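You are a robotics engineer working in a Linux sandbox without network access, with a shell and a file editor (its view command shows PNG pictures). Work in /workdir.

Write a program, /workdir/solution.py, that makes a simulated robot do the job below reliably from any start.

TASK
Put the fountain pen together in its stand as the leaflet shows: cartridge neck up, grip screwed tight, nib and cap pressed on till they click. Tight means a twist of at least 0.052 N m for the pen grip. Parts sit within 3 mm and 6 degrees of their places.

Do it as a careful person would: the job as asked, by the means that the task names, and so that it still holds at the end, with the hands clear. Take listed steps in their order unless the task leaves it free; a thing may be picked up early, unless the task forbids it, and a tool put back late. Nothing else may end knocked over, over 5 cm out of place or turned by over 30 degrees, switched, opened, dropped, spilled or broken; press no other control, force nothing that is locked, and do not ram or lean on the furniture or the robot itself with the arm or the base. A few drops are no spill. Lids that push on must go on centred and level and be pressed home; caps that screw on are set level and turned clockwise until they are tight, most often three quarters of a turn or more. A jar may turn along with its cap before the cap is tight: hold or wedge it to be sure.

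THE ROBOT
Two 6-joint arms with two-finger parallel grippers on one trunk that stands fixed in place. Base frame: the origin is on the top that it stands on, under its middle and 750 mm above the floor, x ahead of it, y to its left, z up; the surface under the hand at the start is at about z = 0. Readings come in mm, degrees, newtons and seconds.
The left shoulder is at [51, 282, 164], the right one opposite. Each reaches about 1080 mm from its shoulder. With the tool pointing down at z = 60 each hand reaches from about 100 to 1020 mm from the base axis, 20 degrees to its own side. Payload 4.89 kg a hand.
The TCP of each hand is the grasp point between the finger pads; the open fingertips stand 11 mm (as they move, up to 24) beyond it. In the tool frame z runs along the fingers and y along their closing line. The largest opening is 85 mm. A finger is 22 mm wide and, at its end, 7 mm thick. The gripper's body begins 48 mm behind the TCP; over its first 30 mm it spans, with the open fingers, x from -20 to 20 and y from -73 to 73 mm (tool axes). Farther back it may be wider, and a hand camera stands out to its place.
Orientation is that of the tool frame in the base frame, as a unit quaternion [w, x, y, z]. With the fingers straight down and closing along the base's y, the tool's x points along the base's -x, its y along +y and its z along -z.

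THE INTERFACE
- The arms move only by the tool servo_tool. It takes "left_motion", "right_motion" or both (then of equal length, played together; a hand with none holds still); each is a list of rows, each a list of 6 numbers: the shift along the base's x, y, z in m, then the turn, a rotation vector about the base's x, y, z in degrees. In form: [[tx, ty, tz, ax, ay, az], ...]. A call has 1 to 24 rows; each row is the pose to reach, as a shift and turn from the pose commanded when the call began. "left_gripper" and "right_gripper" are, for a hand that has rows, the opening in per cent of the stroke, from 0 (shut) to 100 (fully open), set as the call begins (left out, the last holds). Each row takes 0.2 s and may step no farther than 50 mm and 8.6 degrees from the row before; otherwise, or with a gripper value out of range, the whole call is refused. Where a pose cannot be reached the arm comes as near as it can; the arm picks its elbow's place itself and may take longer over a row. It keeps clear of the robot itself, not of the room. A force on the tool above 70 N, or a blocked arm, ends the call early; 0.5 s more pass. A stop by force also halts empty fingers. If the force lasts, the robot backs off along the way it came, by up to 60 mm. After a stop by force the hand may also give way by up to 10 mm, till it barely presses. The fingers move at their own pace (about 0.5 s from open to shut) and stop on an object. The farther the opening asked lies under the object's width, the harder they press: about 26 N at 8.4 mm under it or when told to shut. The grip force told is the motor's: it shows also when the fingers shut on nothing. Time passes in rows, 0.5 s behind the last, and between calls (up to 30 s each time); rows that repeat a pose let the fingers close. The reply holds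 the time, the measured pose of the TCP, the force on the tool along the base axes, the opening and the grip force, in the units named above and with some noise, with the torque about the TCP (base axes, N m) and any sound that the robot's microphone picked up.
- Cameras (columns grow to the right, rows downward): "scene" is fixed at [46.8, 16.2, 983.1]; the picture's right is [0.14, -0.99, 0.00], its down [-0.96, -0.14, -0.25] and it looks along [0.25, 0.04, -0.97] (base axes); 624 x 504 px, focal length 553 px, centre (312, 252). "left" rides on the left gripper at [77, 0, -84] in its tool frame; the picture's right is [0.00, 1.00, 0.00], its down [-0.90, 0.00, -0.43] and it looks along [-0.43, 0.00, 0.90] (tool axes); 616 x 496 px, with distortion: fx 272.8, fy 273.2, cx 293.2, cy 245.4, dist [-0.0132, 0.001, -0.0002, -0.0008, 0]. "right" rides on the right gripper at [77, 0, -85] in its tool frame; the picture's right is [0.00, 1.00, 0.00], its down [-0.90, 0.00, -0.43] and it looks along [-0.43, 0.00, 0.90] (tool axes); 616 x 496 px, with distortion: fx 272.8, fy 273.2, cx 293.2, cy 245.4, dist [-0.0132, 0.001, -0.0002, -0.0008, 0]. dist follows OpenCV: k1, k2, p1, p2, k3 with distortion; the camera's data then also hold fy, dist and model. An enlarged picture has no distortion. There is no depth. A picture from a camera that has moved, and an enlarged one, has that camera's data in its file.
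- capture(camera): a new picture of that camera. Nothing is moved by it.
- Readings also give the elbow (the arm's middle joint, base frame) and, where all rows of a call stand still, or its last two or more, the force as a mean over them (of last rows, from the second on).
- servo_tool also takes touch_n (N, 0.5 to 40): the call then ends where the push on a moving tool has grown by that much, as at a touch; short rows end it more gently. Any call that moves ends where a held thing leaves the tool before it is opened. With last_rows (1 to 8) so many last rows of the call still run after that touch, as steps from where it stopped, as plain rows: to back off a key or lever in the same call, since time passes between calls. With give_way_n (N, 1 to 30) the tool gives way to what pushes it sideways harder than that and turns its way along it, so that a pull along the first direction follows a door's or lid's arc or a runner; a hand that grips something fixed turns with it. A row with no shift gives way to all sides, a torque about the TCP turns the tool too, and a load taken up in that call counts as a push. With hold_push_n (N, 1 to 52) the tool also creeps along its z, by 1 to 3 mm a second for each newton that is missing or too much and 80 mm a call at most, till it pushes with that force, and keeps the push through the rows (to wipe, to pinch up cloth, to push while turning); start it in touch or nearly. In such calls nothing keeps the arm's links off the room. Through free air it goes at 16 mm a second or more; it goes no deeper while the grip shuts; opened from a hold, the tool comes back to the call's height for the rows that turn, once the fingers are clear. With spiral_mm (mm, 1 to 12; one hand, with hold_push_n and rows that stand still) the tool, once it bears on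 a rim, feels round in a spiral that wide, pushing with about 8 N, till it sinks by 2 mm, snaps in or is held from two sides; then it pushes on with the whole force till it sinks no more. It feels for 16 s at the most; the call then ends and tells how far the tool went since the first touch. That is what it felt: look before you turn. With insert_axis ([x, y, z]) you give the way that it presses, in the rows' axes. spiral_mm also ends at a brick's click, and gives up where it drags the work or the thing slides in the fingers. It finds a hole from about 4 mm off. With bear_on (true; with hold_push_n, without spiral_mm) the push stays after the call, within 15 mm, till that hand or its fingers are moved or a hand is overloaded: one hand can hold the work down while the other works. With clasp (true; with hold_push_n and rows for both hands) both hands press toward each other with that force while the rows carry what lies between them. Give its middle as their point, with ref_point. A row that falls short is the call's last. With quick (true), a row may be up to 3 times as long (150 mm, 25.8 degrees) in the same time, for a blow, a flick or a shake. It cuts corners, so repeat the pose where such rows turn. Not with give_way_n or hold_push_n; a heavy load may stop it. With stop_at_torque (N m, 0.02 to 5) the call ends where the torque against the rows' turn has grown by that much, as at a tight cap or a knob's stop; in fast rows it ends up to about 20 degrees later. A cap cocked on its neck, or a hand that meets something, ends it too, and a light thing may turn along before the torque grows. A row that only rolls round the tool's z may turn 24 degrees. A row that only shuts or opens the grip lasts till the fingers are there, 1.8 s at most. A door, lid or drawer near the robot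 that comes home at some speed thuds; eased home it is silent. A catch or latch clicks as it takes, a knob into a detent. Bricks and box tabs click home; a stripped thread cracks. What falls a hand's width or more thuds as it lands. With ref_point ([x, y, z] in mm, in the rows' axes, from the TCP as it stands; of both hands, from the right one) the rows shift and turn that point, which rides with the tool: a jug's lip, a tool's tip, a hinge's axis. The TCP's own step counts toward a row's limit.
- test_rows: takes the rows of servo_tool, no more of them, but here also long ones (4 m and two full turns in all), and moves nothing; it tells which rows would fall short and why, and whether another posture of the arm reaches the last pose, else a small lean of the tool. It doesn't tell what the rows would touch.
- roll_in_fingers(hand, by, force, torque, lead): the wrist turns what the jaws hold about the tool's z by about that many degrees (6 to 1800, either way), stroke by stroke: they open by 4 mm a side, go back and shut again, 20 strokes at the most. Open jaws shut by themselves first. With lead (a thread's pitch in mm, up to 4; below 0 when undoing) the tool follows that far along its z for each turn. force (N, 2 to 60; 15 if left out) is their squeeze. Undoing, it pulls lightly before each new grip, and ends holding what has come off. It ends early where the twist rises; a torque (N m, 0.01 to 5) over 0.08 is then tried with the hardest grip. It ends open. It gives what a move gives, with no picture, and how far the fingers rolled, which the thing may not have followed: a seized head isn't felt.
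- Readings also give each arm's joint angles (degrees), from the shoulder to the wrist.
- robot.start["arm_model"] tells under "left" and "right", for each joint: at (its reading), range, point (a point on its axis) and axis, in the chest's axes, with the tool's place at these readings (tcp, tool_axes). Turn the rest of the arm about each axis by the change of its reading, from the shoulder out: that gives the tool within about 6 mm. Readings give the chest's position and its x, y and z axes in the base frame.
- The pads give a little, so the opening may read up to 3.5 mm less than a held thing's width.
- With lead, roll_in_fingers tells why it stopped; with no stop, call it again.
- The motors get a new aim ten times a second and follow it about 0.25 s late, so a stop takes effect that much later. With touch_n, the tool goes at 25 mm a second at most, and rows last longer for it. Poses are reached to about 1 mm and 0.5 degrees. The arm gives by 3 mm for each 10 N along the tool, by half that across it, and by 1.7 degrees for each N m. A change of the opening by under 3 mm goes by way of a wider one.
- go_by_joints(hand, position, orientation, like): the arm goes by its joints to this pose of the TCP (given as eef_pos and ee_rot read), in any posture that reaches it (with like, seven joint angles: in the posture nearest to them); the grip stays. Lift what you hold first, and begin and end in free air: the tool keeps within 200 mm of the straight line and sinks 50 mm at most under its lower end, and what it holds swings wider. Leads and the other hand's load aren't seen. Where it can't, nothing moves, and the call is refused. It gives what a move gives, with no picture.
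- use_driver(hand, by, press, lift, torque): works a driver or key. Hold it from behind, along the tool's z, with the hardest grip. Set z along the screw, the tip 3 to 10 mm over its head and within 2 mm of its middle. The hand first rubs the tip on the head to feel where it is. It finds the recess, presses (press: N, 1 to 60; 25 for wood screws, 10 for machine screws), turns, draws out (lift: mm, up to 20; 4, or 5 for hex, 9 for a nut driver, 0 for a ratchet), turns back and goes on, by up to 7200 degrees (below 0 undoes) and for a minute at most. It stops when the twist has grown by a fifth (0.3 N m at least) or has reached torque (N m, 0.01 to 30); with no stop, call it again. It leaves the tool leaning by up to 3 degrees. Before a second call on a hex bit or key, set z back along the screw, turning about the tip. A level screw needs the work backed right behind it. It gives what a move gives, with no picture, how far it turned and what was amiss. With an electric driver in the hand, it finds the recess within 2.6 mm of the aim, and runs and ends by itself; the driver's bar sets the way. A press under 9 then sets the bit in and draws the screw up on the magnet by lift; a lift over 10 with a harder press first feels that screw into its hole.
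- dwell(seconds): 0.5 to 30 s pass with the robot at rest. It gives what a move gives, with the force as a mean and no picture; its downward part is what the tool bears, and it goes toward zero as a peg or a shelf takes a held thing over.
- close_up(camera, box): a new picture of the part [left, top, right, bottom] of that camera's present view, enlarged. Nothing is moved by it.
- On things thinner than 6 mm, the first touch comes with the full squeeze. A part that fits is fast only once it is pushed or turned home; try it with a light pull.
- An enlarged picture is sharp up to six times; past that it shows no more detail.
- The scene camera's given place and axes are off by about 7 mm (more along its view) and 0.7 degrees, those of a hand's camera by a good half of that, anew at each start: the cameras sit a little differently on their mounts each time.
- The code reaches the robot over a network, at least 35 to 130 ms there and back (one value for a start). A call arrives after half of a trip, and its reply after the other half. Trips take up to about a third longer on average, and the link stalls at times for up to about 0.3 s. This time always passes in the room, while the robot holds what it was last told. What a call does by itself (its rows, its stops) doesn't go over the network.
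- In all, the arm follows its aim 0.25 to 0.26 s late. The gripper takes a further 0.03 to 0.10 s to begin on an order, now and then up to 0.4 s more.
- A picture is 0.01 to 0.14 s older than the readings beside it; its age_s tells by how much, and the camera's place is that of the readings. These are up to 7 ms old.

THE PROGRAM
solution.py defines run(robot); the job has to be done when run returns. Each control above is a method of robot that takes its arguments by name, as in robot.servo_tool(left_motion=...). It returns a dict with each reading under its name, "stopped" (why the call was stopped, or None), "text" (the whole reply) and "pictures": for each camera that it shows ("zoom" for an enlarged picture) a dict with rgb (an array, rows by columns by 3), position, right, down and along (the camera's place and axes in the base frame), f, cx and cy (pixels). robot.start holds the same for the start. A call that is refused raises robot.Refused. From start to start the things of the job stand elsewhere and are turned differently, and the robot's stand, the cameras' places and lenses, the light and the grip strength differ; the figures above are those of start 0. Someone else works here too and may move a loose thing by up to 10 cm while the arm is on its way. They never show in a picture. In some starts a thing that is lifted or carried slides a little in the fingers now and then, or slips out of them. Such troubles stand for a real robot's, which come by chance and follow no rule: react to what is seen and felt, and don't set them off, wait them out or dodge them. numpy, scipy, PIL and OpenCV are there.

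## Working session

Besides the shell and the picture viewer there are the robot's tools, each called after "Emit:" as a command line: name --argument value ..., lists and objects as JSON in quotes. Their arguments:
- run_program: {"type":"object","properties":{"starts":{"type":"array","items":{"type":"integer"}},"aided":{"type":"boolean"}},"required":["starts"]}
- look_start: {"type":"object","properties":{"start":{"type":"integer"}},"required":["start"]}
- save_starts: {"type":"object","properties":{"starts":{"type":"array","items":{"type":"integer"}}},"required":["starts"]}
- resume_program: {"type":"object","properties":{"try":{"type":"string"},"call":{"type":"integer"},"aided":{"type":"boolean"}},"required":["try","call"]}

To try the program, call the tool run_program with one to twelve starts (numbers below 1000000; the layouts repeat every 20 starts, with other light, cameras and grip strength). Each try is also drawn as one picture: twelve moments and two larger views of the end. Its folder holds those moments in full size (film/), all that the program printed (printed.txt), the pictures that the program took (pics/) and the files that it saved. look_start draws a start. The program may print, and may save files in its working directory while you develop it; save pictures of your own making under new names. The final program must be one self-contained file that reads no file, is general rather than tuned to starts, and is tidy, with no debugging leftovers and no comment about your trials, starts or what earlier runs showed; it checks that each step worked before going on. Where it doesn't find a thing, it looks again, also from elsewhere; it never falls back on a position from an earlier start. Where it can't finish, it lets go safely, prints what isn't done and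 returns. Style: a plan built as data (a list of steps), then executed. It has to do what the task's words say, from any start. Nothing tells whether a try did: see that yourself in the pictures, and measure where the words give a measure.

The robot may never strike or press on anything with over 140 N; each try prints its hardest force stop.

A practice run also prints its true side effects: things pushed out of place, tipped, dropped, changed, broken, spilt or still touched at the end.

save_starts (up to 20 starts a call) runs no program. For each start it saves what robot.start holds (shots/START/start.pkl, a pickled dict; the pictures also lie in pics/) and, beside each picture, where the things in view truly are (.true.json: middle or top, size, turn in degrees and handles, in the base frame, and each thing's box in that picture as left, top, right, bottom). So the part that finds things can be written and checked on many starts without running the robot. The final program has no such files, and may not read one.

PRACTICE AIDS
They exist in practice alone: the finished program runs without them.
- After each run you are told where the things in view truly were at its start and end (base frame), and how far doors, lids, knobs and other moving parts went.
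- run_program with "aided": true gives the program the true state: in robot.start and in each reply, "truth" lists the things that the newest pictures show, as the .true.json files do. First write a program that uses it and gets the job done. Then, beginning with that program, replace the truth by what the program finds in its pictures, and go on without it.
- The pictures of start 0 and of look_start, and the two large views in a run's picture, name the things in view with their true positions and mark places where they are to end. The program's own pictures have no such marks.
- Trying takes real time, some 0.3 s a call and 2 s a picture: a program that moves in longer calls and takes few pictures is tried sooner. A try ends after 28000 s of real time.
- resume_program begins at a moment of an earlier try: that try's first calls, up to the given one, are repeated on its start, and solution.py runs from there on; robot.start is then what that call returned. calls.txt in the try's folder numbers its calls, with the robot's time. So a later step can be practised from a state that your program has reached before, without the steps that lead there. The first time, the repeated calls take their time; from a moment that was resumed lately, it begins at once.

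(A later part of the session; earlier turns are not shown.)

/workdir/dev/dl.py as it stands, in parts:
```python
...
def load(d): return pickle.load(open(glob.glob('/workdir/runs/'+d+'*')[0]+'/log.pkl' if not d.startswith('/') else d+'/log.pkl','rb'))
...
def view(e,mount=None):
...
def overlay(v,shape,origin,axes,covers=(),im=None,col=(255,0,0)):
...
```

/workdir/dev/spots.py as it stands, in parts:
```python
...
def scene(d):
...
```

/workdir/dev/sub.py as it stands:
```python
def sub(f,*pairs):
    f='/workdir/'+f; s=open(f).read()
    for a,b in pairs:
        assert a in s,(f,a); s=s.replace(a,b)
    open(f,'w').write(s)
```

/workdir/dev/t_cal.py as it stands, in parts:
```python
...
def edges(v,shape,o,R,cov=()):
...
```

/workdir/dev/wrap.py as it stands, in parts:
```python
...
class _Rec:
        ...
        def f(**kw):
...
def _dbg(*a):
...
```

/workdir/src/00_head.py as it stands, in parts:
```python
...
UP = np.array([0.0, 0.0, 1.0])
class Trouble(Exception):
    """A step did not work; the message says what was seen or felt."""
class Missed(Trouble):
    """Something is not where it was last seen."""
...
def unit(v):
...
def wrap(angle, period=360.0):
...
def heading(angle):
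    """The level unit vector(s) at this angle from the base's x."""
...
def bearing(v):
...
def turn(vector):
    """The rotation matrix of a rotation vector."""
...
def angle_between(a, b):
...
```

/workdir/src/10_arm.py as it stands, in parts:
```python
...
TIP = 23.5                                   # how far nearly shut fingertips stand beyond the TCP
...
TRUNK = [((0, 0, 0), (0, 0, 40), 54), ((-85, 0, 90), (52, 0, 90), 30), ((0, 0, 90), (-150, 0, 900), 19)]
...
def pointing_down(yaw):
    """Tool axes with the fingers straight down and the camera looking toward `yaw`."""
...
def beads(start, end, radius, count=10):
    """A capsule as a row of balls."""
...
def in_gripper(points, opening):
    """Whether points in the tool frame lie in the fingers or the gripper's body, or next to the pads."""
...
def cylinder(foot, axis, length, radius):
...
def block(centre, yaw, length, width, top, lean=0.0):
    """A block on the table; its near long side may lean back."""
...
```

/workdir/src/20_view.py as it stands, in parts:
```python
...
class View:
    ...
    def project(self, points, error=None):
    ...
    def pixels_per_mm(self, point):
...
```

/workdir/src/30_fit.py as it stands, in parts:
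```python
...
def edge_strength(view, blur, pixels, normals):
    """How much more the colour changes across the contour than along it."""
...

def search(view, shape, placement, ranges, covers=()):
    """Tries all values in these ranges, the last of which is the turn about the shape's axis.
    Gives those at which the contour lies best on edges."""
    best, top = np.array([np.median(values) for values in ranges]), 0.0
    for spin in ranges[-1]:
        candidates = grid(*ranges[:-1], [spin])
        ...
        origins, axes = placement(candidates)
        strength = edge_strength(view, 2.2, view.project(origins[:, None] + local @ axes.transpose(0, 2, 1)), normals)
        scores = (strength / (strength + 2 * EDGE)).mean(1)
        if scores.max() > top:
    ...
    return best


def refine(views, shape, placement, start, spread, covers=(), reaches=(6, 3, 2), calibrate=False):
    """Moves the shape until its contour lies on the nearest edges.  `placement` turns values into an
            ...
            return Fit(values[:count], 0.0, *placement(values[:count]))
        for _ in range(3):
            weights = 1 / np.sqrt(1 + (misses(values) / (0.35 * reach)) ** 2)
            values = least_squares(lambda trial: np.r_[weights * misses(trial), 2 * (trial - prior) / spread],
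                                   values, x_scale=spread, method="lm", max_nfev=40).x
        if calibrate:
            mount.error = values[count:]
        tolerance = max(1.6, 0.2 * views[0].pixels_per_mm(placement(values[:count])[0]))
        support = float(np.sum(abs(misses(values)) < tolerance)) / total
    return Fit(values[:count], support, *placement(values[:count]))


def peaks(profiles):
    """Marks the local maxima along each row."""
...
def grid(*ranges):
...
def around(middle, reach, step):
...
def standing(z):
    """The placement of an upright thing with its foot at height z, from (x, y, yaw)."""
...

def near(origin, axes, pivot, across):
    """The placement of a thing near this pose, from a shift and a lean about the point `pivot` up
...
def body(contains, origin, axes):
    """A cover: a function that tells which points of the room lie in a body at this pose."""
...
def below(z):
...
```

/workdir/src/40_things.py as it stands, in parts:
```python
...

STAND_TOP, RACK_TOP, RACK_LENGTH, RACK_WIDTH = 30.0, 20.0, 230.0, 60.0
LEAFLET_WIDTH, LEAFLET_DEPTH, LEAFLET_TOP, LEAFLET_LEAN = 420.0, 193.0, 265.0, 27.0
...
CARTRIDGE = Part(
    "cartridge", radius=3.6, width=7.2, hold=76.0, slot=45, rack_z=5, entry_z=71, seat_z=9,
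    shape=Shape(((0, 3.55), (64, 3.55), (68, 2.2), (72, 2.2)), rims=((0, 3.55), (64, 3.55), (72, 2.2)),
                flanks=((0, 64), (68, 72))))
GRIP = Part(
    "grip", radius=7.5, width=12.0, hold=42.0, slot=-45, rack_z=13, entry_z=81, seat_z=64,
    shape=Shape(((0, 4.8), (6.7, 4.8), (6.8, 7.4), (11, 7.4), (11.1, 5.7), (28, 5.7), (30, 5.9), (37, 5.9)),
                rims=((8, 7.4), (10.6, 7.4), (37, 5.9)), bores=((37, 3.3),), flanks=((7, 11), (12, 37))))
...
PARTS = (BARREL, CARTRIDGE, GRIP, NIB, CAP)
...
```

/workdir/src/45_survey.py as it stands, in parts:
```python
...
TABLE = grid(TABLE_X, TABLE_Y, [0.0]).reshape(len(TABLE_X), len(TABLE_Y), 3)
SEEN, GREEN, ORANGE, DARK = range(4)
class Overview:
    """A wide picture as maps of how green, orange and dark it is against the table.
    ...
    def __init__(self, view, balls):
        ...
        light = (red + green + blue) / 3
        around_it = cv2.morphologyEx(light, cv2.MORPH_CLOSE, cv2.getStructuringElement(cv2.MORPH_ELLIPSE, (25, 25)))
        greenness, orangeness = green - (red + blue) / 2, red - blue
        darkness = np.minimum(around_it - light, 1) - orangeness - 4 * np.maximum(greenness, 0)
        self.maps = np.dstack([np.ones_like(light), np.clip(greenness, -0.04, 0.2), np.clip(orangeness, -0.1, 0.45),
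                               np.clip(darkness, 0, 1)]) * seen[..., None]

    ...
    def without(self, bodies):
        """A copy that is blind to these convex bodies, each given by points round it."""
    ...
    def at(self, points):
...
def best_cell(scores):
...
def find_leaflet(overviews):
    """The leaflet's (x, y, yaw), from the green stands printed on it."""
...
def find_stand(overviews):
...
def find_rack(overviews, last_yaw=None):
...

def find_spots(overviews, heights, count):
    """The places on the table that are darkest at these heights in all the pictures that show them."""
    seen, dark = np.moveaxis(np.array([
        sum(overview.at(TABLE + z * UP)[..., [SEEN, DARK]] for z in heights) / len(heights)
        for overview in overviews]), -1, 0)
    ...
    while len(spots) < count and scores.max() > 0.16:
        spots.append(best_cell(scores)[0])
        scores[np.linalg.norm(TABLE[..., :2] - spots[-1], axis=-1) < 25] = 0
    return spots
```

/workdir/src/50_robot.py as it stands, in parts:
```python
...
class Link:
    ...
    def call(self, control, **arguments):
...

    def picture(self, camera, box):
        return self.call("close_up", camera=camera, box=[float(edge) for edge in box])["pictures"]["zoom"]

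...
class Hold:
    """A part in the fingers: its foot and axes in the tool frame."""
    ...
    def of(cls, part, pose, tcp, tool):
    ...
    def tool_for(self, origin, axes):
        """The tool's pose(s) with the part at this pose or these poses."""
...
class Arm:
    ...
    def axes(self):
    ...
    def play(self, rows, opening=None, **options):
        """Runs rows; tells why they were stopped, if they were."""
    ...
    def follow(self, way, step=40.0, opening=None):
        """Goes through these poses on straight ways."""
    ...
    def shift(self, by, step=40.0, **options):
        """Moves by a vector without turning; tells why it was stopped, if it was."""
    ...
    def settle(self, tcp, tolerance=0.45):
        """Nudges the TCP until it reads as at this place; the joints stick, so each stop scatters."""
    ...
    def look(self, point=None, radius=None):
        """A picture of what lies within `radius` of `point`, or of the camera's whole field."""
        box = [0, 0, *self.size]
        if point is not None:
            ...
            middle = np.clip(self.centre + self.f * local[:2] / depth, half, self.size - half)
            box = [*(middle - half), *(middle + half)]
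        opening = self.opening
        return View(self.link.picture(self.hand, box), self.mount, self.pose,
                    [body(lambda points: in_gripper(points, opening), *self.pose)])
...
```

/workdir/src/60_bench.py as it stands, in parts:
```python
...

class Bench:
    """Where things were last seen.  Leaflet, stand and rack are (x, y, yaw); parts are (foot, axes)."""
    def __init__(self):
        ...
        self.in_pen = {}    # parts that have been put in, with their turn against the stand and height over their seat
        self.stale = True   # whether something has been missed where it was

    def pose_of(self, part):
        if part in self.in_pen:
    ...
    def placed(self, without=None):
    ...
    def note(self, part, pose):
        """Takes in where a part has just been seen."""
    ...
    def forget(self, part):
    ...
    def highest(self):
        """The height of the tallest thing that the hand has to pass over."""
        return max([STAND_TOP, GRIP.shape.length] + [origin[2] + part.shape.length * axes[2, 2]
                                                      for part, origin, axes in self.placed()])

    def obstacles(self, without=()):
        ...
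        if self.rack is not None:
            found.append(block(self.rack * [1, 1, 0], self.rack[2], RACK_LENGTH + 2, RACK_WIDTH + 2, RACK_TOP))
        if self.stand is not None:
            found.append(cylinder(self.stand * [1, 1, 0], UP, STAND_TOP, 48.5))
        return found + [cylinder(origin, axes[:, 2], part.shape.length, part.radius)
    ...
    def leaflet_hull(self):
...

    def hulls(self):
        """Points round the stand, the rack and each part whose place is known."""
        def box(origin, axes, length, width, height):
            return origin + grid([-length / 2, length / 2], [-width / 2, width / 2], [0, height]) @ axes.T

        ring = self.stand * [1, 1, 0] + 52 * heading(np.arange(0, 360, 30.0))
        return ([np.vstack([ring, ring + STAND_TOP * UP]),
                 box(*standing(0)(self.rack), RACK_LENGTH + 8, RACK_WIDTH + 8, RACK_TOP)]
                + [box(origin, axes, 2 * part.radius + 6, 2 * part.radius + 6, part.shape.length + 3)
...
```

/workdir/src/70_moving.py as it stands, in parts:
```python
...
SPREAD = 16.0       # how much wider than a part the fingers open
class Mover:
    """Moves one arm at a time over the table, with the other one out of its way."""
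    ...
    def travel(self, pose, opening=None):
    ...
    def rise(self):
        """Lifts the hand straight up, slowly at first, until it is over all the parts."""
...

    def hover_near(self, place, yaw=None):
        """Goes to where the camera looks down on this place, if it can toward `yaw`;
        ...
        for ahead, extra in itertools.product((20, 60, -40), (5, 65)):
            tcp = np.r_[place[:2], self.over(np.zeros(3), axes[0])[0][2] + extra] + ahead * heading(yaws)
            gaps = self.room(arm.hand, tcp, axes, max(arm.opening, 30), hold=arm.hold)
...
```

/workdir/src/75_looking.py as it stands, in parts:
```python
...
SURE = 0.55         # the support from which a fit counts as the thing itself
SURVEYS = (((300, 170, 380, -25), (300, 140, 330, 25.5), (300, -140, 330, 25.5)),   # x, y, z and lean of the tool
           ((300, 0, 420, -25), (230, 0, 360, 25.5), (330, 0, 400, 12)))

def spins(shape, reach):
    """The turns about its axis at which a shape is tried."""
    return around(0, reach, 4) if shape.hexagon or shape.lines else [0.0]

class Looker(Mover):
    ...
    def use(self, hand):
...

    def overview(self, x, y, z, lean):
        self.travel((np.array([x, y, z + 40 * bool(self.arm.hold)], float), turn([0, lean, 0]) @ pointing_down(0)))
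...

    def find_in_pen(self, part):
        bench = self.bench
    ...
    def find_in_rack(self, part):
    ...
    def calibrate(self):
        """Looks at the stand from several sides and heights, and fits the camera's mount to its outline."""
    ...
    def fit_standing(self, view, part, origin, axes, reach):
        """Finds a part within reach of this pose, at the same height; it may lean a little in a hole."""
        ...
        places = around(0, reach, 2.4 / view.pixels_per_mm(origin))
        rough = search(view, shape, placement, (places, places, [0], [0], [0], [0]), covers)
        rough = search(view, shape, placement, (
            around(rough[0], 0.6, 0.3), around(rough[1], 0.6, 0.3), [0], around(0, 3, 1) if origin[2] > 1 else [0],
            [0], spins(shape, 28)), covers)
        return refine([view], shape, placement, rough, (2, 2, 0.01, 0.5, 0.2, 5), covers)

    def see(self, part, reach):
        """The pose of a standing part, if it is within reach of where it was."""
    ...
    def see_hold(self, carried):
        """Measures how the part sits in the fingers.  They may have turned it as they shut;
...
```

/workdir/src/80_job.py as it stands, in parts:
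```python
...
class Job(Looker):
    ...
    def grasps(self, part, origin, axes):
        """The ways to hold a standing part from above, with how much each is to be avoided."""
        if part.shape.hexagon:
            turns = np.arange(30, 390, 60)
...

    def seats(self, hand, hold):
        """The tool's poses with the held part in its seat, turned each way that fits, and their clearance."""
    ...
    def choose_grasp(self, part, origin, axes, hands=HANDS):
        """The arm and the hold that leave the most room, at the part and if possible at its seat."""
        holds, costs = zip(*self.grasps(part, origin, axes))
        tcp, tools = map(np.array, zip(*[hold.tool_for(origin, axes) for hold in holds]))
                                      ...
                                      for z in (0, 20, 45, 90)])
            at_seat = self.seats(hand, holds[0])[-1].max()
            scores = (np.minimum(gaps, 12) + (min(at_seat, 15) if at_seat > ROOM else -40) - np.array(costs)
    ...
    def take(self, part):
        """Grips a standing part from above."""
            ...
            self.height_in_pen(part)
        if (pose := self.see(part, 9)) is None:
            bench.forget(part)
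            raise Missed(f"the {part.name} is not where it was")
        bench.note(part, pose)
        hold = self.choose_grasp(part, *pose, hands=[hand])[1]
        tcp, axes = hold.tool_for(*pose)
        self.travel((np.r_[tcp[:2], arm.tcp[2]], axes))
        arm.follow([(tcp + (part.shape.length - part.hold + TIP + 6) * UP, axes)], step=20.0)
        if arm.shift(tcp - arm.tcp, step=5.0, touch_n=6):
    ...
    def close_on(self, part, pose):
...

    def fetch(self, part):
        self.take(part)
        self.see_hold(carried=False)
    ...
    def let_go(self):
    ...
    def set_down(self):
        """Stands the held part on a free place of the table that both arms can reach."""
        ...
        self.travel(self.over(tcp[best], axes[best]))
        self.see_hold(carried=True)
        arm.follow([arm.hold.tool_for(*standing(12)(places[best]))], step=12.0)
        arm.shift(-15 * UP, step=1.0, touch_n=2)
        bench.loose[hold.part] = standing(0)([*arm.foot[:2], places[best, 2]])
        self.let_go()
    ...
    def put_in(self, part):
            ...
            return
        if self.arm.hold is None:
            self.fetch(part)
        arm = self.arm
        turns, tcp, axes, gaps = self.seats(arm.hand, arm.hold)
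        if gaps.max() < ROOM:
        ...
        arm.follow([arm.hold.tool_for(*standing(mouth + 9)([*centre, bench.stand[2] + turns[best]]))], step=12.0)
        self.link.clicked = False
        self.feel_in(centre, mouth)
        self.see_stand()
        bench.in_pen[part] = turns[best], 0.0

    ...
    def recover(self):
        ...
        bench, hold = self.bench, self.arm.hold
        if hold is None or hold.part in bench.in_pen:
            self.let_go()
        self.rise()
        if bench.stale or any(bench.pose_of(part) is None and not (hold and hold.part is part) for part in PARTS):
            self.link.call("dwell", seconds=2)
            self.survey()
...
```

View /workdir/pics/a.png

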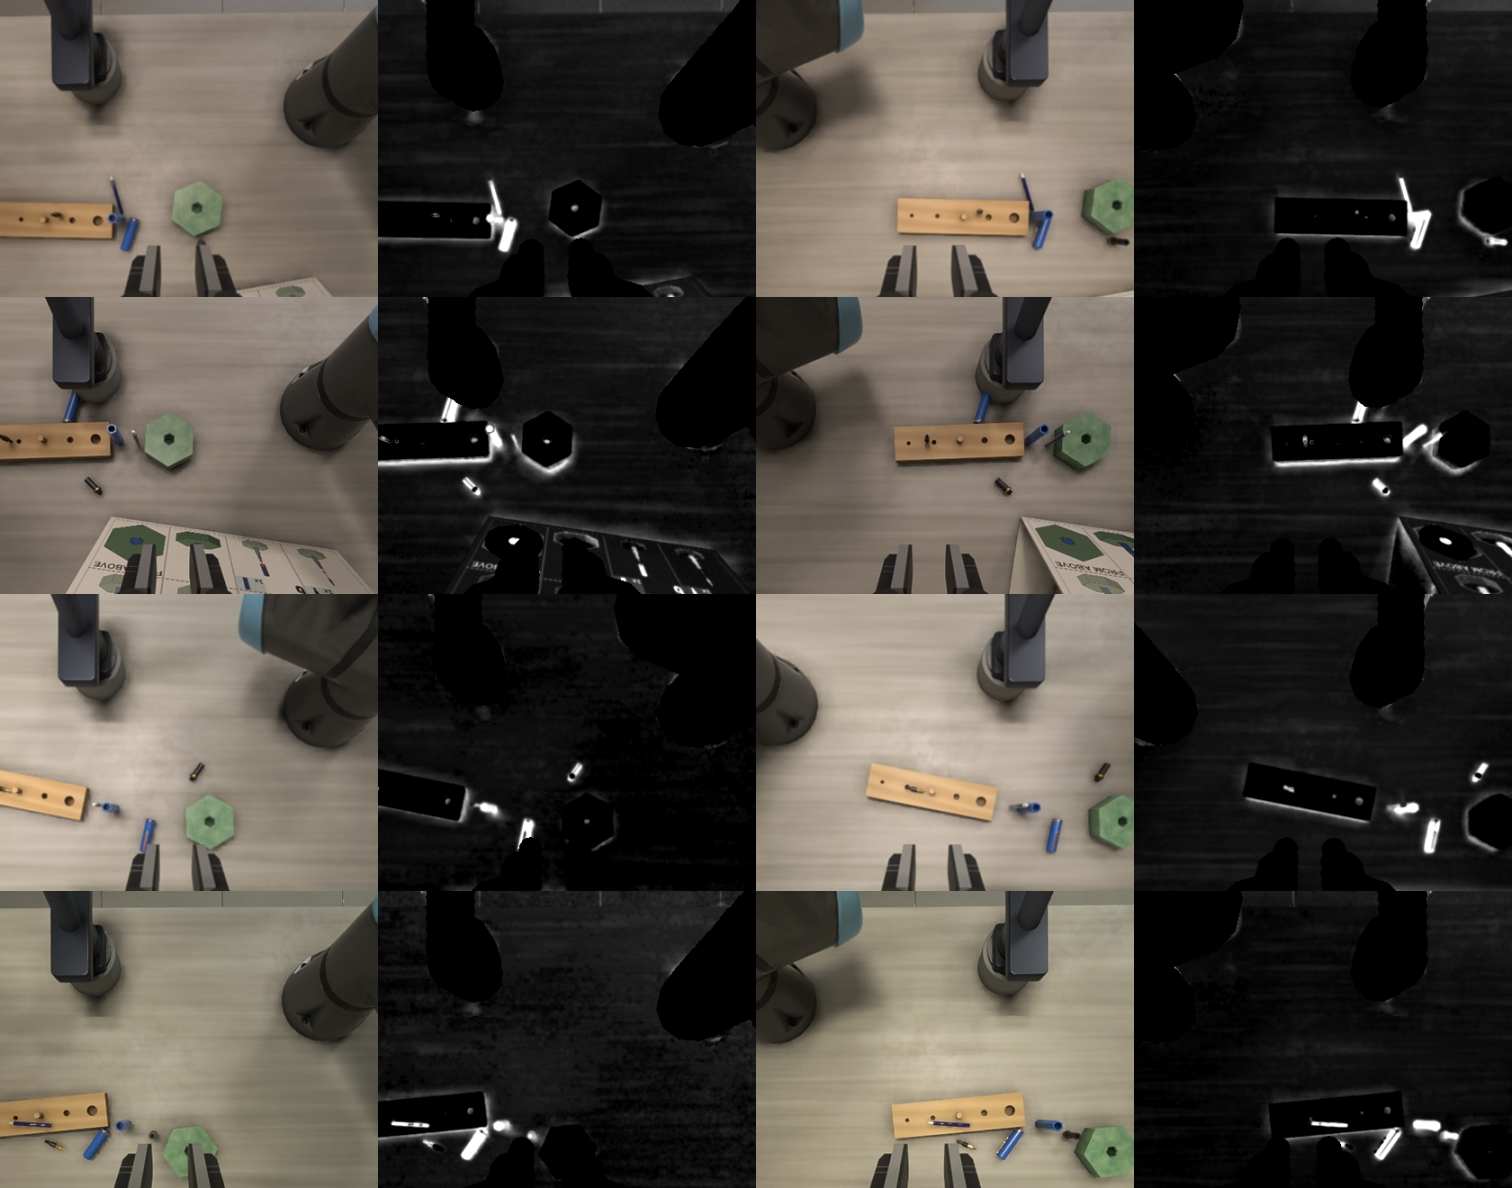

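```bash
cd /workdir && python3 - <<'E'
exec(open('dev/sub.py').read())
sub('src/30_fit.py',('def search(view, shape, placement, ranges, covers=()):','def search(view, shape, placement, ranges, covers=(), blur=2.2):'),
('''    """Tries all values in these ranges, the last of which is the turn about the shape's axis.
    Gives those at which the contour lies best on edges."""''','''    """Tries all values in these ranges, the last of which turns the shape so much that its contour
    changes.  Gives those at which the contour lies best on edges."""'''),
('''        strength = edge_strength(view, 2.2, view.project(origins[:, None] + local @ axes.transpose(0, 2, 1)), normals)
''','''        pixels = view.project(origins[:, None] + local @ axes.transpose(0, 2, 1))
        strength = edge_strength(view, blur, pixels, normals)
'''),
('''def near(origin''','''def lying(middle, length, slope):
    """The placement of a thing that lies with its middle near this point, from a shift along and
    across it and its yaw.  Its x is turned up."""
    def placement(values):
        along, across, yaw = np.moveaxis(np.asarray(values, float), -1, 0)
        ahead, aside = heading(yaw), heading(yaw - 90)
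        axis = np.cos(np.radians(slope)) * ahead + np.sin(np.radians(slope)) * UP
        origin = middle + along[..., None] * ahead + across[..., None] * aside - length / 2 * axis
        return origin, np.stack([np.cross(aside, axis), aside, axis], axis=-1)
    return placement


def near(origin'''))
E
cat > dev/rest.py <<'E'
exec(open('/workdir/dev/spots.py').read().split("if __name__")[0])
import time
from multiprocessing import Pool
P={p.name:p for p in PARTS}
def ground(b,pts):
    pts=np.asarray(pts)*[1,1,0]
    return np.where(cylinder(b.stand*[1,1,0],UP,30,45)(pts+UP)<0,30,np.where(block(b.rack*[1,1,0],b.rack[2],230,60,20)(pts+UP)<0,20,0))
def fit_lying(view,part,spot,z,slope,covers):
    shape=part.shape; scale=view.pixels_per_mm(spot)
    pl=lying(np.r_[spot[:2],z],shape.length,slope)
    r=search(view,shape,pl,(around(0,shape.length/2,2),around(0,9,1.3),np.arange(0,360,4.)),covers,blur=1.2*scale)
    r=search(view,shape,pl,(around(r[0],3,.6),around(r[1],1.5,.5),around(r[2],3,1)),covers)
    o,a=pl(r); pl=near(o,a,shape.length/2,a[:,1])
    r=search(view,shape,pl,([0],around(0,.6,.3),around(0,1,.5),[0],[0],around(0,180,10) if shape.lines else [0]),covers)
    return refine([view],shape,pl,r,(.3,2,2,3,1,3),covers)
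def fit_st(view,part,origin,axes,reach,covers):
    shape=part.shape
    placement = near(origin, axes, shape.length, view.given_axes[:, 0])
    places = around(0, reach, 2.4 / view.pixels_per_mm(origin))
    rough = search(view, shape, placement, (places, places, [0], [0], [0], around(0,20,20) if shape.hexagon else [0]), covers)
    rough = search(view, shape, placement, (around(rough[0], 0.6, 0.3), around(rough[1], 0.6, 0.3), [0], [0], [0], spins(shape, 180 if shape.lines else 28)), covers)
    return refine([view], shape, placement, rough, (2, 2, 0.01, 0.5, 0.2, 5), covers)
def job(a):
    d,n=a; L,E,T,b=scene(d); e=next(x for x in L if x['n']==n); name,c=e['aim']; part=P[name]; v=view(e); op=e['pose'][e['kw']['camera']][2]
    v.covers=[body(lambda p:in_gripper(p,op),*v.pose)]; t0=time.time()
    levels=sorted(set(ground(b,c+grid([-20,0,20],[-20,0,20],[0])))); fits=[]; cov=[below(-.3)]
    for z in levels:
        fits.append(('st%d'%z,fit_st(v,part,*standing(z)([*c[:2],0]),14,cov)))
        fits.append(('ly%d'%z,fit_lying(v,part,c,z+part.width/2,0,cov)))
    if len(levels)>1:
        for s in (-22,22): fits.append(('le%d'%s,fit_lying(v,part,c,part.width/2+part.shape.length/2*np.sin(np.radians(22)),s,cov)))
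    fits.sort(key=lambda f:-f[1].support); f=fits[0][1]; t=T[name]
    mid=f.origin+part.shape.length/2*f.axes[:,2]
    return f"{d[-7:]} {name[:4]} true z{t['centre'][2]:.0f} tilt{t['tilt']} err {np.round(mid-t['centre']).astype(int)} "+' '.join(f'{k}:{x.support:.2f}' for k,x in fits[:3])+f' {time.time()-t0:.0f}s', overlay(v,part.shape,f.origin,f.axes)
A=[(d,e['n']) for d in sorted(glob.glob('runs/023_*')) for e in load('/workdir/'+d) if 'aim' in e]
with Pool(6) as p: R=p.map(job,A)
print('\n'.join(r[0] for r in R)); pickle.dump(R,open('pics/rest.pkl','wb'))
E
nproc; OMP_NUM_THREADS=1 python3 dev/rest.py
```

```text
2
_start0 grip true z19 tilt0 err [ 0  0 -1] st0:0.84 le22:0.41 ly0:0.37 20s
_start0 barr true z33 tilt0 err [1 0 0] st0:0.94 st20:0.49 ly0:0.35 28s
_start0 cart true z4 tilt90 err [ 1  0 -1] ly0:0.55 st0:0.32 8s
_start0 cap true z8 tilt90 err [0 0 0] ly0:0.74 st0:0.27 14s
_start0 nib true z40 tilt0 err [0 0 0] st20:0.80 ly20:0.23 8s
start21 grip true z7 tilt92 err [ 0  0 -1] ly0:0.80 st0:0.17 5s
start21 barr true z33 tilt0 err [-1  0  0] st0:0.94 st20:0.30 ly20:0.29 30s
start21 cart true z36 tilt0 err [0 0 0] st0:0.86 ly30:0.36 st30:0.32 18s
start21 cap true z8 tilt90 err [22  2  1] ly0:0.15 st0:0.10 13s
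start21 nib true z40 tilt0 err [0 1 0] st20:0.84 ly20:0.17 9s
start24 grip true z7 tilt93 err [ 0  0 -1] ly0:0.74 st0:0.15 6s
start24 barr true z33 tilt0 err [ -6 -18 -26] ly0:0.43 st0:0.09 9s
start24 cart true z36 tilt0 err [  7   8 -33] ly0:0.62 st0:0.26 6s
start24 cap true z10 tilt90 err [ 1  0 -2] ly0:0.75 st0:0.25 13s
start24 nib true z24 tilt91 err [-1  0  1] ly20:0.80 st20:0.17 8s
_start3 grip true z19 tilt0 err [-1  0 -1] st0:0.86 le22:0.36 st30:0.34 17s
_start3 barr true z33 tilt0 err [-1  0  0] st0:0.89 ly0:0.19 8s
_start3 cart true z24 tilt90 err [  9   4 -20] ly0:0.70 le22:0.63 le-22:0.57 17s
_start3 cap true z8 tilt90 err [1 1 0] ly0:0.71 st0:0.20 14s
_start3 nib true z4 tilt91 err [-1  1  1] ly0:0.75 le-22:0.52 ly20:0.40 24s
start42 grip true z19 tilt0 err [-1  0  0] st0:0.86 le22:0.40 ly0:0.35 17s
start42 barr true z18 tilt69 err [  5  -3 -10] ly0:0.64 st0:0.14 8s
start42 cart true z4 tilt90 err [-1  0 -1] ly0:0.71 st0:0.14 5s
start42 cap true z8 tilt90 err [0 0 1] ly0:0.58 st0:0.19 11s
start42 nib true z24 tilt91 err [-1  1  1] ly20:0.59 ly0:0.49 le-22:0.47 19s
start45 grip true z27 tilt95 err [ 0  0 -1] ly20:0.78 le-22:0.44 ly0:0.41 17s
start45 barr true z33 tilt0 err [0 0 0] st0:0.94 ly0:0.20 7s
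start45 cart true z36 tilt0 err [0 0 0] st0:0.87 ly0:0.19 5s
start45 cap true z8 tilt90 err [1 0 1] ly0:0.89 st0:0.25 12s
_start6 grip true z7 tilt93 err [ 0  0 -1] ly0:0.66 ly30:0.49 le-22:0.48 20s
_start6 barr true z8 tilt90 err [ 0  0 -1] ly0:0.93 st0:0.05 9s
_start6 cart true z24 tilt90 err [ 0  0 -1] ly20:0.59 st20:0.19 4s
_start6 cap true z28 tilt90 err [ 1 -1  0] ly20:0.89 le22:0.46 ly0:0.46 32s
_start6 nib true z20 tilt0 err [ 0 -1  0] st0:0.82 ly0:0.20 4s
_start8 grip true z7 tilt93 err [ 0  0 -1] ly0:0.80 st0:0.25 3s
_start8 barr true z53 tilt0 err [0 0 0] st20:0.86 st0:0.52 le-22:0.42 23s
_start8 cart true z4 tilt90 err [0 0 0] ly0:0.66 st0:0.08 6s
_start8 cap true z28 tilt90 err [0 0 1] ly20:0.76 st20:0.21 14s
_start8 nib true z24 tilt91 err [0 0 1] ly20:0.66 st20:0.35 9s
```

```bash
cd /workdir && python3 - <<'E'
exec(open('dev/sub.py').read())
sub('src/40_things.py',('STAND_TOP, RACK_TOP, RACK_LENGTH, RACK_WIDTH = 30.0, 20.0, 230.0, 60.0','STAND_TOP, RACK_TOP, RACK_LENGTH, RACK_WIDTH, PEG_TOP = 30.0, 20.0, 230.0, 60.0, 34.0'))
sub('src/30_fit.py',('''def near(origin''','''def is_upright(axes):
    return axes[2, 2] > 0.9


def near(origin'''))
sub('src/45_survey.py',('''        around_it = cv2.morphologyEx(light, cv2.MORPH_CLOSE, cv2.getStructuringElement(cv2.MORPH_ELLIPSE, (25, 25)))
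''','''        size = int(38 * view.f / place[2]) | 1
        around_it = cv2.morphologyEx(light, cv2.MORPH_CLOSE, cv2.getStructuringElement(cv2.MORPH_ELLIPSE, (size, size)))
'''),('darkness = np.minimum(around_it - light, 1) - orangeness','darkness = around_it - light - orangeness'),('np.clip(darkness, 0, 1)','np.clip(darkness, 0, 2)'),
('''def find_spots(overviews, heights, count):
    """The places on the table that are darkest at these heights in all the pictures that show them."""''','''def find_spots(overviews, heights, count):
    """The places that are darkest at these heights in all the pictures that show them."""'''),
('spots.append(best_cell(scores)[0])','spots.append(np.r_[best_cell(scores)[0], 0])'),('TABLE[..., :2] - spots[-1]','TABLE - spots[-1]'))
sub('src/60_bench.py',('''        self.stale = True   # whether something has been missed where it was
''','''        self.stale = True   # whether something has been missed where it was
        self.lost_near = None   # where a part went missing
'''),
('''        return max([STAND_TOP, GRIP.shape.length] + [origin[2] + part.shape.length * axes[2, 2]
                                                      for part, origin, axes in self.placed()])
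''','''        unseen = GRIP.shape.length if self.lost_near is None else STAND_TOP + CARTRIDGE.shape.length
        return max([unseen] + [origin[2] + part.shape.length * axes[2, 2] for part, origin, axes in self.placed()])

    def rack_block(self):
        return block(self.rack * [1, 1, 0], self.rack[2], RACK_LENGTH + 2, RACK_WIDTH + 2, RACK_TOP)

    def stand_block(self):
        return cylinder(self.stand * [1, 1, 0], UP, STAND_TOP, 48.5)

    def ground(self, points):
        """The height of the table, the rack or the stand at these places."""
        points = points * [1, 1, 0] + UP
        return np.maximum(RACK_TOP * (self.rack_block()(points) < 0), STAND_TOP * (self.stand_block()(points) < 0))
'''),
('''            found.append(block(self.rack * [1, 1, 0], self.rack[2], RACK_LENGTH + 2, RACK_WIDTH + 2, RACK_TOP))
''','''            found += [self.rack_block(), cylinder(self.rack * [1, 1, 0], UP, PEG_TOP, 5)]
'''),('found.append(cylinder(self.stand * [1, 1, 0], UP, STAND_TOP, 48.5))','found.append(self.stand_block())'))
s=open('src/60_bench.py').read(); i=s.index('    def hulls(self):')
s=s[:i]+'''    def holder_hulls(self):
        """Points round the stand and round the rack."""
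        ring = self.stand * [1, 1, 0] + 52 * heading(np.arange(0, 360, 30.0))
        return [np.vstack([ring, ring + STAND_TOP * UP]),
                box(*standing(0)(self.rack), RACK_LENGTH + 8, RACK_WIDTH + 8, RACK_TOP)]

    def part_hulls(self):
        return [box(origin, axes, 2 * part.radius + 6, 2 * part.radius + 6, part.shape.length + 3)
                for part, origin, axes in self.placed()]

'''
s=s.replace('''class Bench:''','''def box(origin, axes, length, width, height):
    """The corners of a box that stands on this origin."""
    return origin + grid([-length / 2, length / 2], [-width / 2, width / 2], [0, height]) @ axes.T


class Bench:''')
open('src/60_bench.py','w').write(s)
sub('src/50_robot.py',('''            box = [*(middle - half), *(middle + half)]''','''            window = [*(middle - half), *(middle + half)]'''),('box = [0, 0, *self.size]','window = [0, 0, *self.size]'),('self.link.picture(self.hand, box)','self.link.picture(self.hand, window)'),
('''    def picture(self, camera, box):
        return self.call("close_up", camera=camera, box=[float(edge) for edge in box])''','''    def picture(self, camera, window):
        return self.call("close_up", camera=camera, box=[float(edge) for edge in window])'''))
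sub('src/70_moving.py',('def hover_near(self, place, yaw=None):','def hover_near(self, place, yaw=None, height=0):'),
('[0][2] + extra]','[0][2] + height + extra]'))
s=open('src/75_looking.py').read()
i=s.index('    def overview(self, x, y'); j=s.index('    def find_in_pen')
s=s[:i]+'''    def overview(self, point=None, radius=None):
        balls = [arm.balls() for arm in self.arms.values()] + [beads(*part) for part in TRUNK]
        return Overview(self.arm.look(point, radius), np.vstack(balls))

    def lost(self):
        """The parts whose place is not known."""
        hold = self.arm.hold
        return [part for part in PARTS if self.bench.pose_of(part) is None and not (hold and hold.part is part)]

    def survey(self):
        """Finds the leaflet, the stand, the rack and the lost parts, from more places if need be."""
        bench, overviews, missing = self.bench, [], "leaflet"
        self.rise()
        for stops in SURVEYS:
            for x, y, z, lean in stops:
                with contextlib.suppress(NoWay):
                    self.travel((np.array([x, y, z + 40.0 * bool(self.arm.hold)]), turn([0, lean, 0]) @ pointing_down(0)))
                    overviews.append(self.overview())
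            leaflet = find_leaflet(overviews) if overviews else None
            if leaflet is None:
                continue
            bench.leaflet = leaflet
            table = [overview.without([bench.leaflet_hull()]) for overview in overviews]
            stand, rack = find_stand(table), find_rack(table, None if bench.rack is None else bench.rack[2])
            if stand is None or rack is None:
                missing = "stand" if stand is None else "rack"
                continue
            if bench.stand is not None:
                stand[2] = bench.stand[2] + wrap(stand[2] - bench.stand[2], 60)
            bench.stand, bench.rack = stand, rack
            if not self.arm.mount.calibrated:
                self.calibrate()
                bench.rack = rack if (again := find_rack(table, rack[2])) is None else again
            for part in self.lost():
                if not (self.find_in_rack(part) or self.find_in_pen(part) or self.find_loose(part, table)):
                    missing = part.name
                    break
            else:
                bench.stale, bench.lost_near = False, None
                return
        raise Trouble(f"the {missing} is not to be seen")

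    def dark_spots(self, overviews):
        """The places where a loose part may be: first those round where one went missing."""
        bench, closer = self.bench, []
        if bench.lost_near is not None:
            for _ in range(3):
                if self.hover_near(bench.lost_near, bearing(-self.arm.axes[:, 0]) + 120, height=90):
                    closer.append(self.overview(bench.lost_near, 130).without([bench.leaflet_hull(), *bench.part_hulls()]))
        if closer:
            yield from find_spots(closer, [bench.ground(TABLE)[..., None] + z for z in (3, 6, 10)], 8)
        table = [overview.without(bench.holder_hulls() + bench.part_hulls()) for overview in overviews]
        yield from find_spots(table, (6, 14, 22, 30), 6)

    def find_loose(self, part, overviews):
        """Looks closely at the dark spots for a part that stands, lies or leans there."""
        bench, shape = self.bench, part.shape
        for spot in self.dark_spots(overviews):
            _dbg("spot", part.name, spot)
            if not self.hover_near(spot):
                continue
            levels = np.unique(bench.ground(spot + grid(around(0, 36, 12), around(0, 36, 12), [0])))
            view = self.arm.look(spot + (bench.ground(spot) + 15) * UP, shape.length + 8)
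            fits = [self.fit_standing(view, part, *standing(z)(spot), 14) for z in levels]
            fit = max(fits, key=lambda fit: fit.support * (abs(bench.ground(fit.origin + 8 * UP) - fit.origin[2]) < 1 or 0.8))
            _dbg("standing", np.round(fit.origin), round(fit.support, 2))
            if fit.support < 0.7:
                rests = [(z + part.width / 2, 0) for z in levels]
                rests += [(part.width / 2 + 0.19 * shape.length, slope) for slope in (-22, 22) if len(levels) > 1]
                fits = [self.fit_lying(view, part, spot + z * UP, slope) for z, slope in rests]
                fits.sort(key=lambda fit: -fit.support)
                _dbg("lying", [round(f.support, 2) for f in fits])
                if fits[0].support > max(fit.support, 0.4):
                    fit = self.look_at_ends(view, part, fits[:3])
            if fit.support > SURE:
                bench.loose[part] = fit.origin, fit.axes
                return True
        return False

    def fit_lying(self, view, part, spot, slope):
        """Finds a part that lies through this spot, with its middle at the spot's height."""
        shape, covers, placement = part.shape, self.covers(part), lying(spot, part.shape.length, slope)
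        along, across, yaw = search(view, shape, placement, (
            around(0, shape.length / 2, 2), around(0, 9, 1.3), around(0, 180, 4)), covers, 1.2 * view.pixels_per_mm(spot))
        origin, axes = placement(search(view, shape, placement, (
            around(along, 3, 0.6), around(across, 1.5, 0.5), around(yaw, 3, 1)), covers))
        placement = near(origin, axes, shape.length / 2, axes[:, 1])
        rough = search(view, shape, placement, (
            [0], around(0, 0.6, 0.3), around(0, 1, 0.5), [0], [0], spins(shape, 180, 10)), covers)
        return refine([view], shape, placement, rough, (0.3, 2, 2, 3, 1, 3), covers)

    def look_at_ends(self, view, part, fits):
        """Looks at a lying part from both ends, to tell its height and which end is its top."""
        shape, views, better = part.shape, [view], []
        axis = fits[0].axes[:, 2]
        middle = fits[0].origin + shape.length / 2 * axis
        for outward in (axis, -axis):
            if self.hover_near(middle + (shape.length / 2 + 25) * outward, bearing(-outward)):
                views.append(self.arm.look(middle, shape.length / 2 + 20))
        for fit, flip in itertools.product(fits, (0, 180)):
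            axes = fit.axes @ turn([flip, 0, 0])
            origin = fit.origin + shape.length / 2 * (fit.axes[:, 2] - axes[:, 2])
            placement = near(origin, axes, shape.length / 2, np.cross(axes[:, 2], UP))
            better.append(refine(views, shape, placement, np.zeros(6), (5, 3, 3, 3, 8, 5), self.covers(part), (16, 8, 4, 3, 2)))
        _dbg("ends", len(views), [(round(f.support, 2), np.round(f.origin).tolist(), np.round(f.axes[:, 2], 2).tolist()) for f in better])
        return max(better, key=lambda fit: fit.support)

'''+s[j:]
open('src/75_looking.py','w').write(s)
sub('src/75_looking.py',('''def spins(shape, reach):
    """The turns about its axis at which a shape is tried."""
    return around(0, reach, 4) if shape.hexagon or shape.lines else [0.0]''','''def spins(shape, reach, step=4):
    """The turns about its axis at which a shape is tried."""
    return around(0, reach if shape.lines else min(reach, 30 * shape.hexagon), step)'''),
('''        rough = search(view, shape, placement, (places, places, [0], [0], [0], [0]), covers)
''','''        rough = search(view, shape, placement, (places, places, [0], [0], [0], spins(shape, 20, 20)), covers)
'''),('''            [0], spins(shape, 28)), covers)
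        return refine''','''            [0], spins(shape, 28 if part in self.bench.racked else 180)), covers)
        return refine'''))
sub('src/80_job.py',('''        """The ways to hold a standing part from above, with how much each is to be avoided."""
        if part.shape.hexagon:''','''        """The ways to hold a standing part from above, with how much each is to be avoided."""
        if part.shape.hexagon:'''),
('''    def seats(self, hand, hold):''','''    def slanted_grasps(self, part, origin, axes):
        """The ways to hold a lying part aslant, by the pads' lower corners, so that it can be stood up."""
        along = axes[:, 2]
        across = unit(np.cross(UP, along))
        over = np.cross(along, across)
        corner = origin + (part.hold - TIP + 5.5) * along - min(part.width / 2 - 1.2, 5) * over
        for slant, side in itertools.product((30, 45, 60), (across, -across)):
            ahead, rear = turn(slant * across) @ -over, turn(slant * across) @ along
            tool = np.column_stack([np.cross(side, ahead), side, ahead])
            yield Hold.of(part, (origin, axes), corner - TIP * ahead - 11 * rear, tool), abs(slant - 45) / 10

    def seats(self, hand, hold):'''),
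('''        holds, costs = zip(*self.grasps(part, origin, axes))''','''        holds, costs = zip(*(self.grasps if is_upright(axes) else self.slanted_grasps)(part, origin, axes))'''),
('at_seat = self.seats(hand, holds[0])[-1].max()','at_seat = self.seats(hand, holds[0])[-1].max() if is_upright(axes) else 0'),
('''        if (pose := self.see(part, 9)) is None:
            bench.forget(part)
            raise Missed(f"the {part.name} is not where it was")
        bench.note(part, pose)
        hold = self.choose_grasp(part, *pose, hands=[hand])[1]
        tcp, axes = hold.tool_for(*pose)
        self.travel((np.r_[tcp[:2], arm.tcp[2]], axes))
''','''        for _ in range(3):
            if (pose := self.see(part, 9)) is None:
                bench.forget(part)
                raise Missed(f"the {part.name} is not where it was")
            bench.note(part, pose)
            hold = self.choose_grasp(part, *pose, hands=[hand])[1]
            tcp, axes = hold.tool_for(*pose)
            turned = angle_between(axes[:, 0], arm.axes[:, 0])
            self.travel((np.r_[tcp[:2], arm.tcp[2]], axes))
            if turned < 35 or not part.shape.lines:
                break
'''),
('''> 2.2:''','''> 2.8:'''),
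('''    def fetch(self, part):
        self.take(part)''','''    def take_lying(self, part):
        """Picks up a lying part."""
        pose = self.bench.pose_of(part)
        hand, hold = self.choose_grasp(part, *pose)
        self.setbacks[hand, part] += 1
        self.use(hand)
        arm, (tcp, axes) = self.arm, hold.tool_for(*pose)
        _dbg("lying grasp", hand, np.round(tcp), np.round(axes[:, 2], 2), round(axes[2, 0], 2))
        self.travel(self.over(tcp, axes), part.width + SPREAD)
        self.bench.forget(part)
        arm.follow([(tcp + 25 * UP, axes)], step=20.0)
        if arm.shift(tcp + 2 * UP - arm.tcp, step=5.0, touch_n=6):
            raise Missed("the fingers met something on their way down")
        arm.settle(tcp)
        self.close_on(part, pose)
        self.setbacks[hand, part] -= 1
        self.rise()

    def fetch(self, part):
        """Gets a part into the fingers, straight; one that lies is stood up first."""
        arm = self.arm
        if arm.hold and is_upright(-arm.hold.axes):
            return
        if not arm.hold and not is_upright(self.bench.pose_of(part)[1]):
            self.take_lying(part)
        if self.arm.hold:
            self.set_down()
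        self.take(part)'''),
('''        self.see_hold(carried=True)
        arm.follow([arm.hold.tool_for(*standing(12)(places[best]))], step=12.0)
        arm.shift(-15 * UP, step=1.0, touch_n=2)
''','''        arm.follow([hold.tool_for(*standing(14)(places[best]))], step=12.0)
        if arm.shift(-22 * UP, step=1.0, touch_n=2.5):
            arm.shift(UP)
'''),
('''        if self.arm.hold is None:
            self.fetch(part)
        arm = self.arm
''','''        self.link.clicked = False
        self.fetch(part)
        arm = self.arm
'''),('''        self.link.clicked = False
        self.feel_in''','''        self.feel_in'''),
('''        if hold is None or hold.part in bench.in_pen:
            self.let_go()
        self.rise()
        if bench.stale or any(bench.pose_of(part) is None and not (hold and hold.part is part) for part in PARTS):
''','''        if self.lost() and bench.lost_near is None:
            bench.lost_near = self.arm.tcp * [1, 1, 0]
        if hold is None or hold.part in bench.in_pen:
            self.let_go()
        self.rise()
        if bench.stale or self.lost():
'''))
sub('src/45_survey.py',('overview.at(TABLE + z * UP)[..., [SEEN, DARK]]','overview.at(TABLE + z * UP)[..., [SEEN, DARK]]'))
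E
cat > dev/x6.py <<'E'
# drops each part once on its way to the stand
_dropped=set(); _tr=Mover.travel
def _travel(s,pose,opening=None):
    arm=s.arm; st=[x.name for x in _tb.extract_stack()]
    if arm.hold and st[-2]=='put_in' and arm.hold.part not in _dropped:
        part=arm.hold.part; _dropped.add(part)
        S=s.link.robot.start; rng=np.random.default_rng(int(abs(S['left_eef_pos'][0]*10+S['right_eef_pos'][1]*100))+PARTS.index(part)+_SEED)
        f=rng.uniform(0,0.9); p=arm.tcp+f*(pose[0]-arm.tcp)
        with contextlib.suppress(NoWay): _tr(s,(p,arm.axes))
        d=unit(pose[0]-p)*0.02; _dbg('DROP',part.name,np.round(arm.foot)); arm.hold=None
        arm.play([[*map(float,d*(i+1)),0,0,0] for i in range(2)],opening=part.width+10)
        raise Trouble('(dropped)')
    return _tr(s,pose,opening)
Mover.travel=_travel; _SEED=0
E
dev/build.sh dev dev/x6.py
```

```text
1805 solution.py
```

Emit:
run_program --starts '[3,6]' --aided true

```text
start 3: the program ran to its end; ended at 833 s after 495 calls; force stops 0; side effects: none; picture: runs/024_start3/film.png
truly, at the start (base frame, mm): pen stand middle [333.0, 172.0, 15.0], turned 126.0 degrees; pen barrel middle [262.0, 1.0, 38.0], turned -85.0 degrees; ink cartridge middle [274.0, -133.0, 41.0], turned -85.0 degrees; pen grip middle [226.0, -85.0, 19.0], turned 126.0 degrees; pen nib middle [278.0, -178.0, 28.0], turned -85.0 degrees; pen cap middle [269.0, -89.0, 51.0], turned -85.0 degrees; fountain pen leaflet middle [550.0, 252.0, 133.0], turned -88.0 degrees; pen parts rack middle [270.0, -88.0, 17.0], turned -85.0 degrees
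truly, at the end (base frame, mm): pen stand middle [333.0, 172.0, 15.0], turned 126.0 degrees; pen barrel middle [352.0, 106.0, 8.0], turned -76.0 degrees; ink cartridge middle [274.0, -133.0, 41.0], turned -85.0 degrees; pen grip middle [226.0, -85.0, 19.0], turned 126.0 degrees; pen nib middle [278.0, -178.0, 28.0], turned -85.0 degrees; pen cap middle [269.0, -89.0, 51.0], turned -85.0 degrees; fountain pen leaflet middle [550.0, 252.0, 133.0], turned -88.0 degrees
Trying to stand the barrel in the stand: (dropped).
Trying to stand the barrel in the stand: the barrel has slipped out of the fingers.
Trying to stand the barrel in the stand: the barrel stopped 26 mm short of its place.
Trying to stand the barrel in the stand: the barrel stopped 26 mm short of its place.
Trying to stand the barrel in the stand: the barrel stopped 25 mm short of its place.
Trying to stand the barrel in the stand: the barrel stopped 25 mm short of its place.
Trying to stand the barrel in the stand: the barrel has slipped out of the fingers.
Not done: stand the barrel in the stand; let go of the barrel and check it; put the cartridge into the barrel, neck up; let go of the cartridge and check it; set the grip on the barrel; screw the grip tight; let go of the grip and check it; set the nib into the grip; press the nib on till it clicks; let go of the nib and check it; set the cap over the nib; press the cap on till it clicks; let go of the cap and check it.

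start 6: the program ran to its end; ended at 412 s after 224 calls; force stops 0; side effects: none; picture: runs/024_start6/film.png
truly, at the start (base frame, mm): pen stand middle [89.0, 203.0, 15.0], turned 26.0 degrees; pen barrel middle [131.0, 10.0, 38.0], turned -86.0 degrees; ink cartridge middle [140.0, -125.0, 41.0], turned -86.0 degrees; pen grip middle [214.0, -69.0, 19.0], turned 67.0 degrees; pen cap middle [136.0, -80.0, 51.0], turned -86.0 degrees; fountain pen leaflet middle [366.0, 268.0, 133.0], turned -91.0 degrees; pen parts rack middle [137.0, -80.0, 17.0], turned -86.0 degrees
truly, at the end (base frame, mm): pen stand middle [89.0, 203.0, 15.0], turned 26.0 degrees; pen barrel middle [89.0, 203.0, 38.0], turned -94.0 degrees; ink cartridge middle [89.0, 203.0, 45.0], turned -78.0 degrees; pen cap middle [136.0, -80.0, 51.0], turned -86.0 degrees; fountain pen leaflet middle [366.0, 268.0, 133.0], turned -91.0 degrees
Trying to stand the barrel in the stand: (dropped).
Trying to put the cartridge into the barrel, neck up: (dropped).
Trying to set the grip on the barrel: (dropped).
Trying to set the grip on the barrel: there is no room to set the grip down.
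Trying to set the grip on the barrel: there is no room to set the grip down.
Trying to set the grip on the barrel: there is no room to set the grip down.
Trying to set the grip on the barrel: there is no room to set the grip down.
Trying to set the grip on the barrel: there is no room to set the grip down.
Trying to set the grip on the barrel: there is no room to set the grip down.
Not done: set the grip on the barrel; screw the grip tight; let go of the grip and check it; set the nib into the grip; press the nib on till it clicks; let go of the nib and check it; set the cap over the nib; press the cap on till it clicks; let go of the cap and check it.
```

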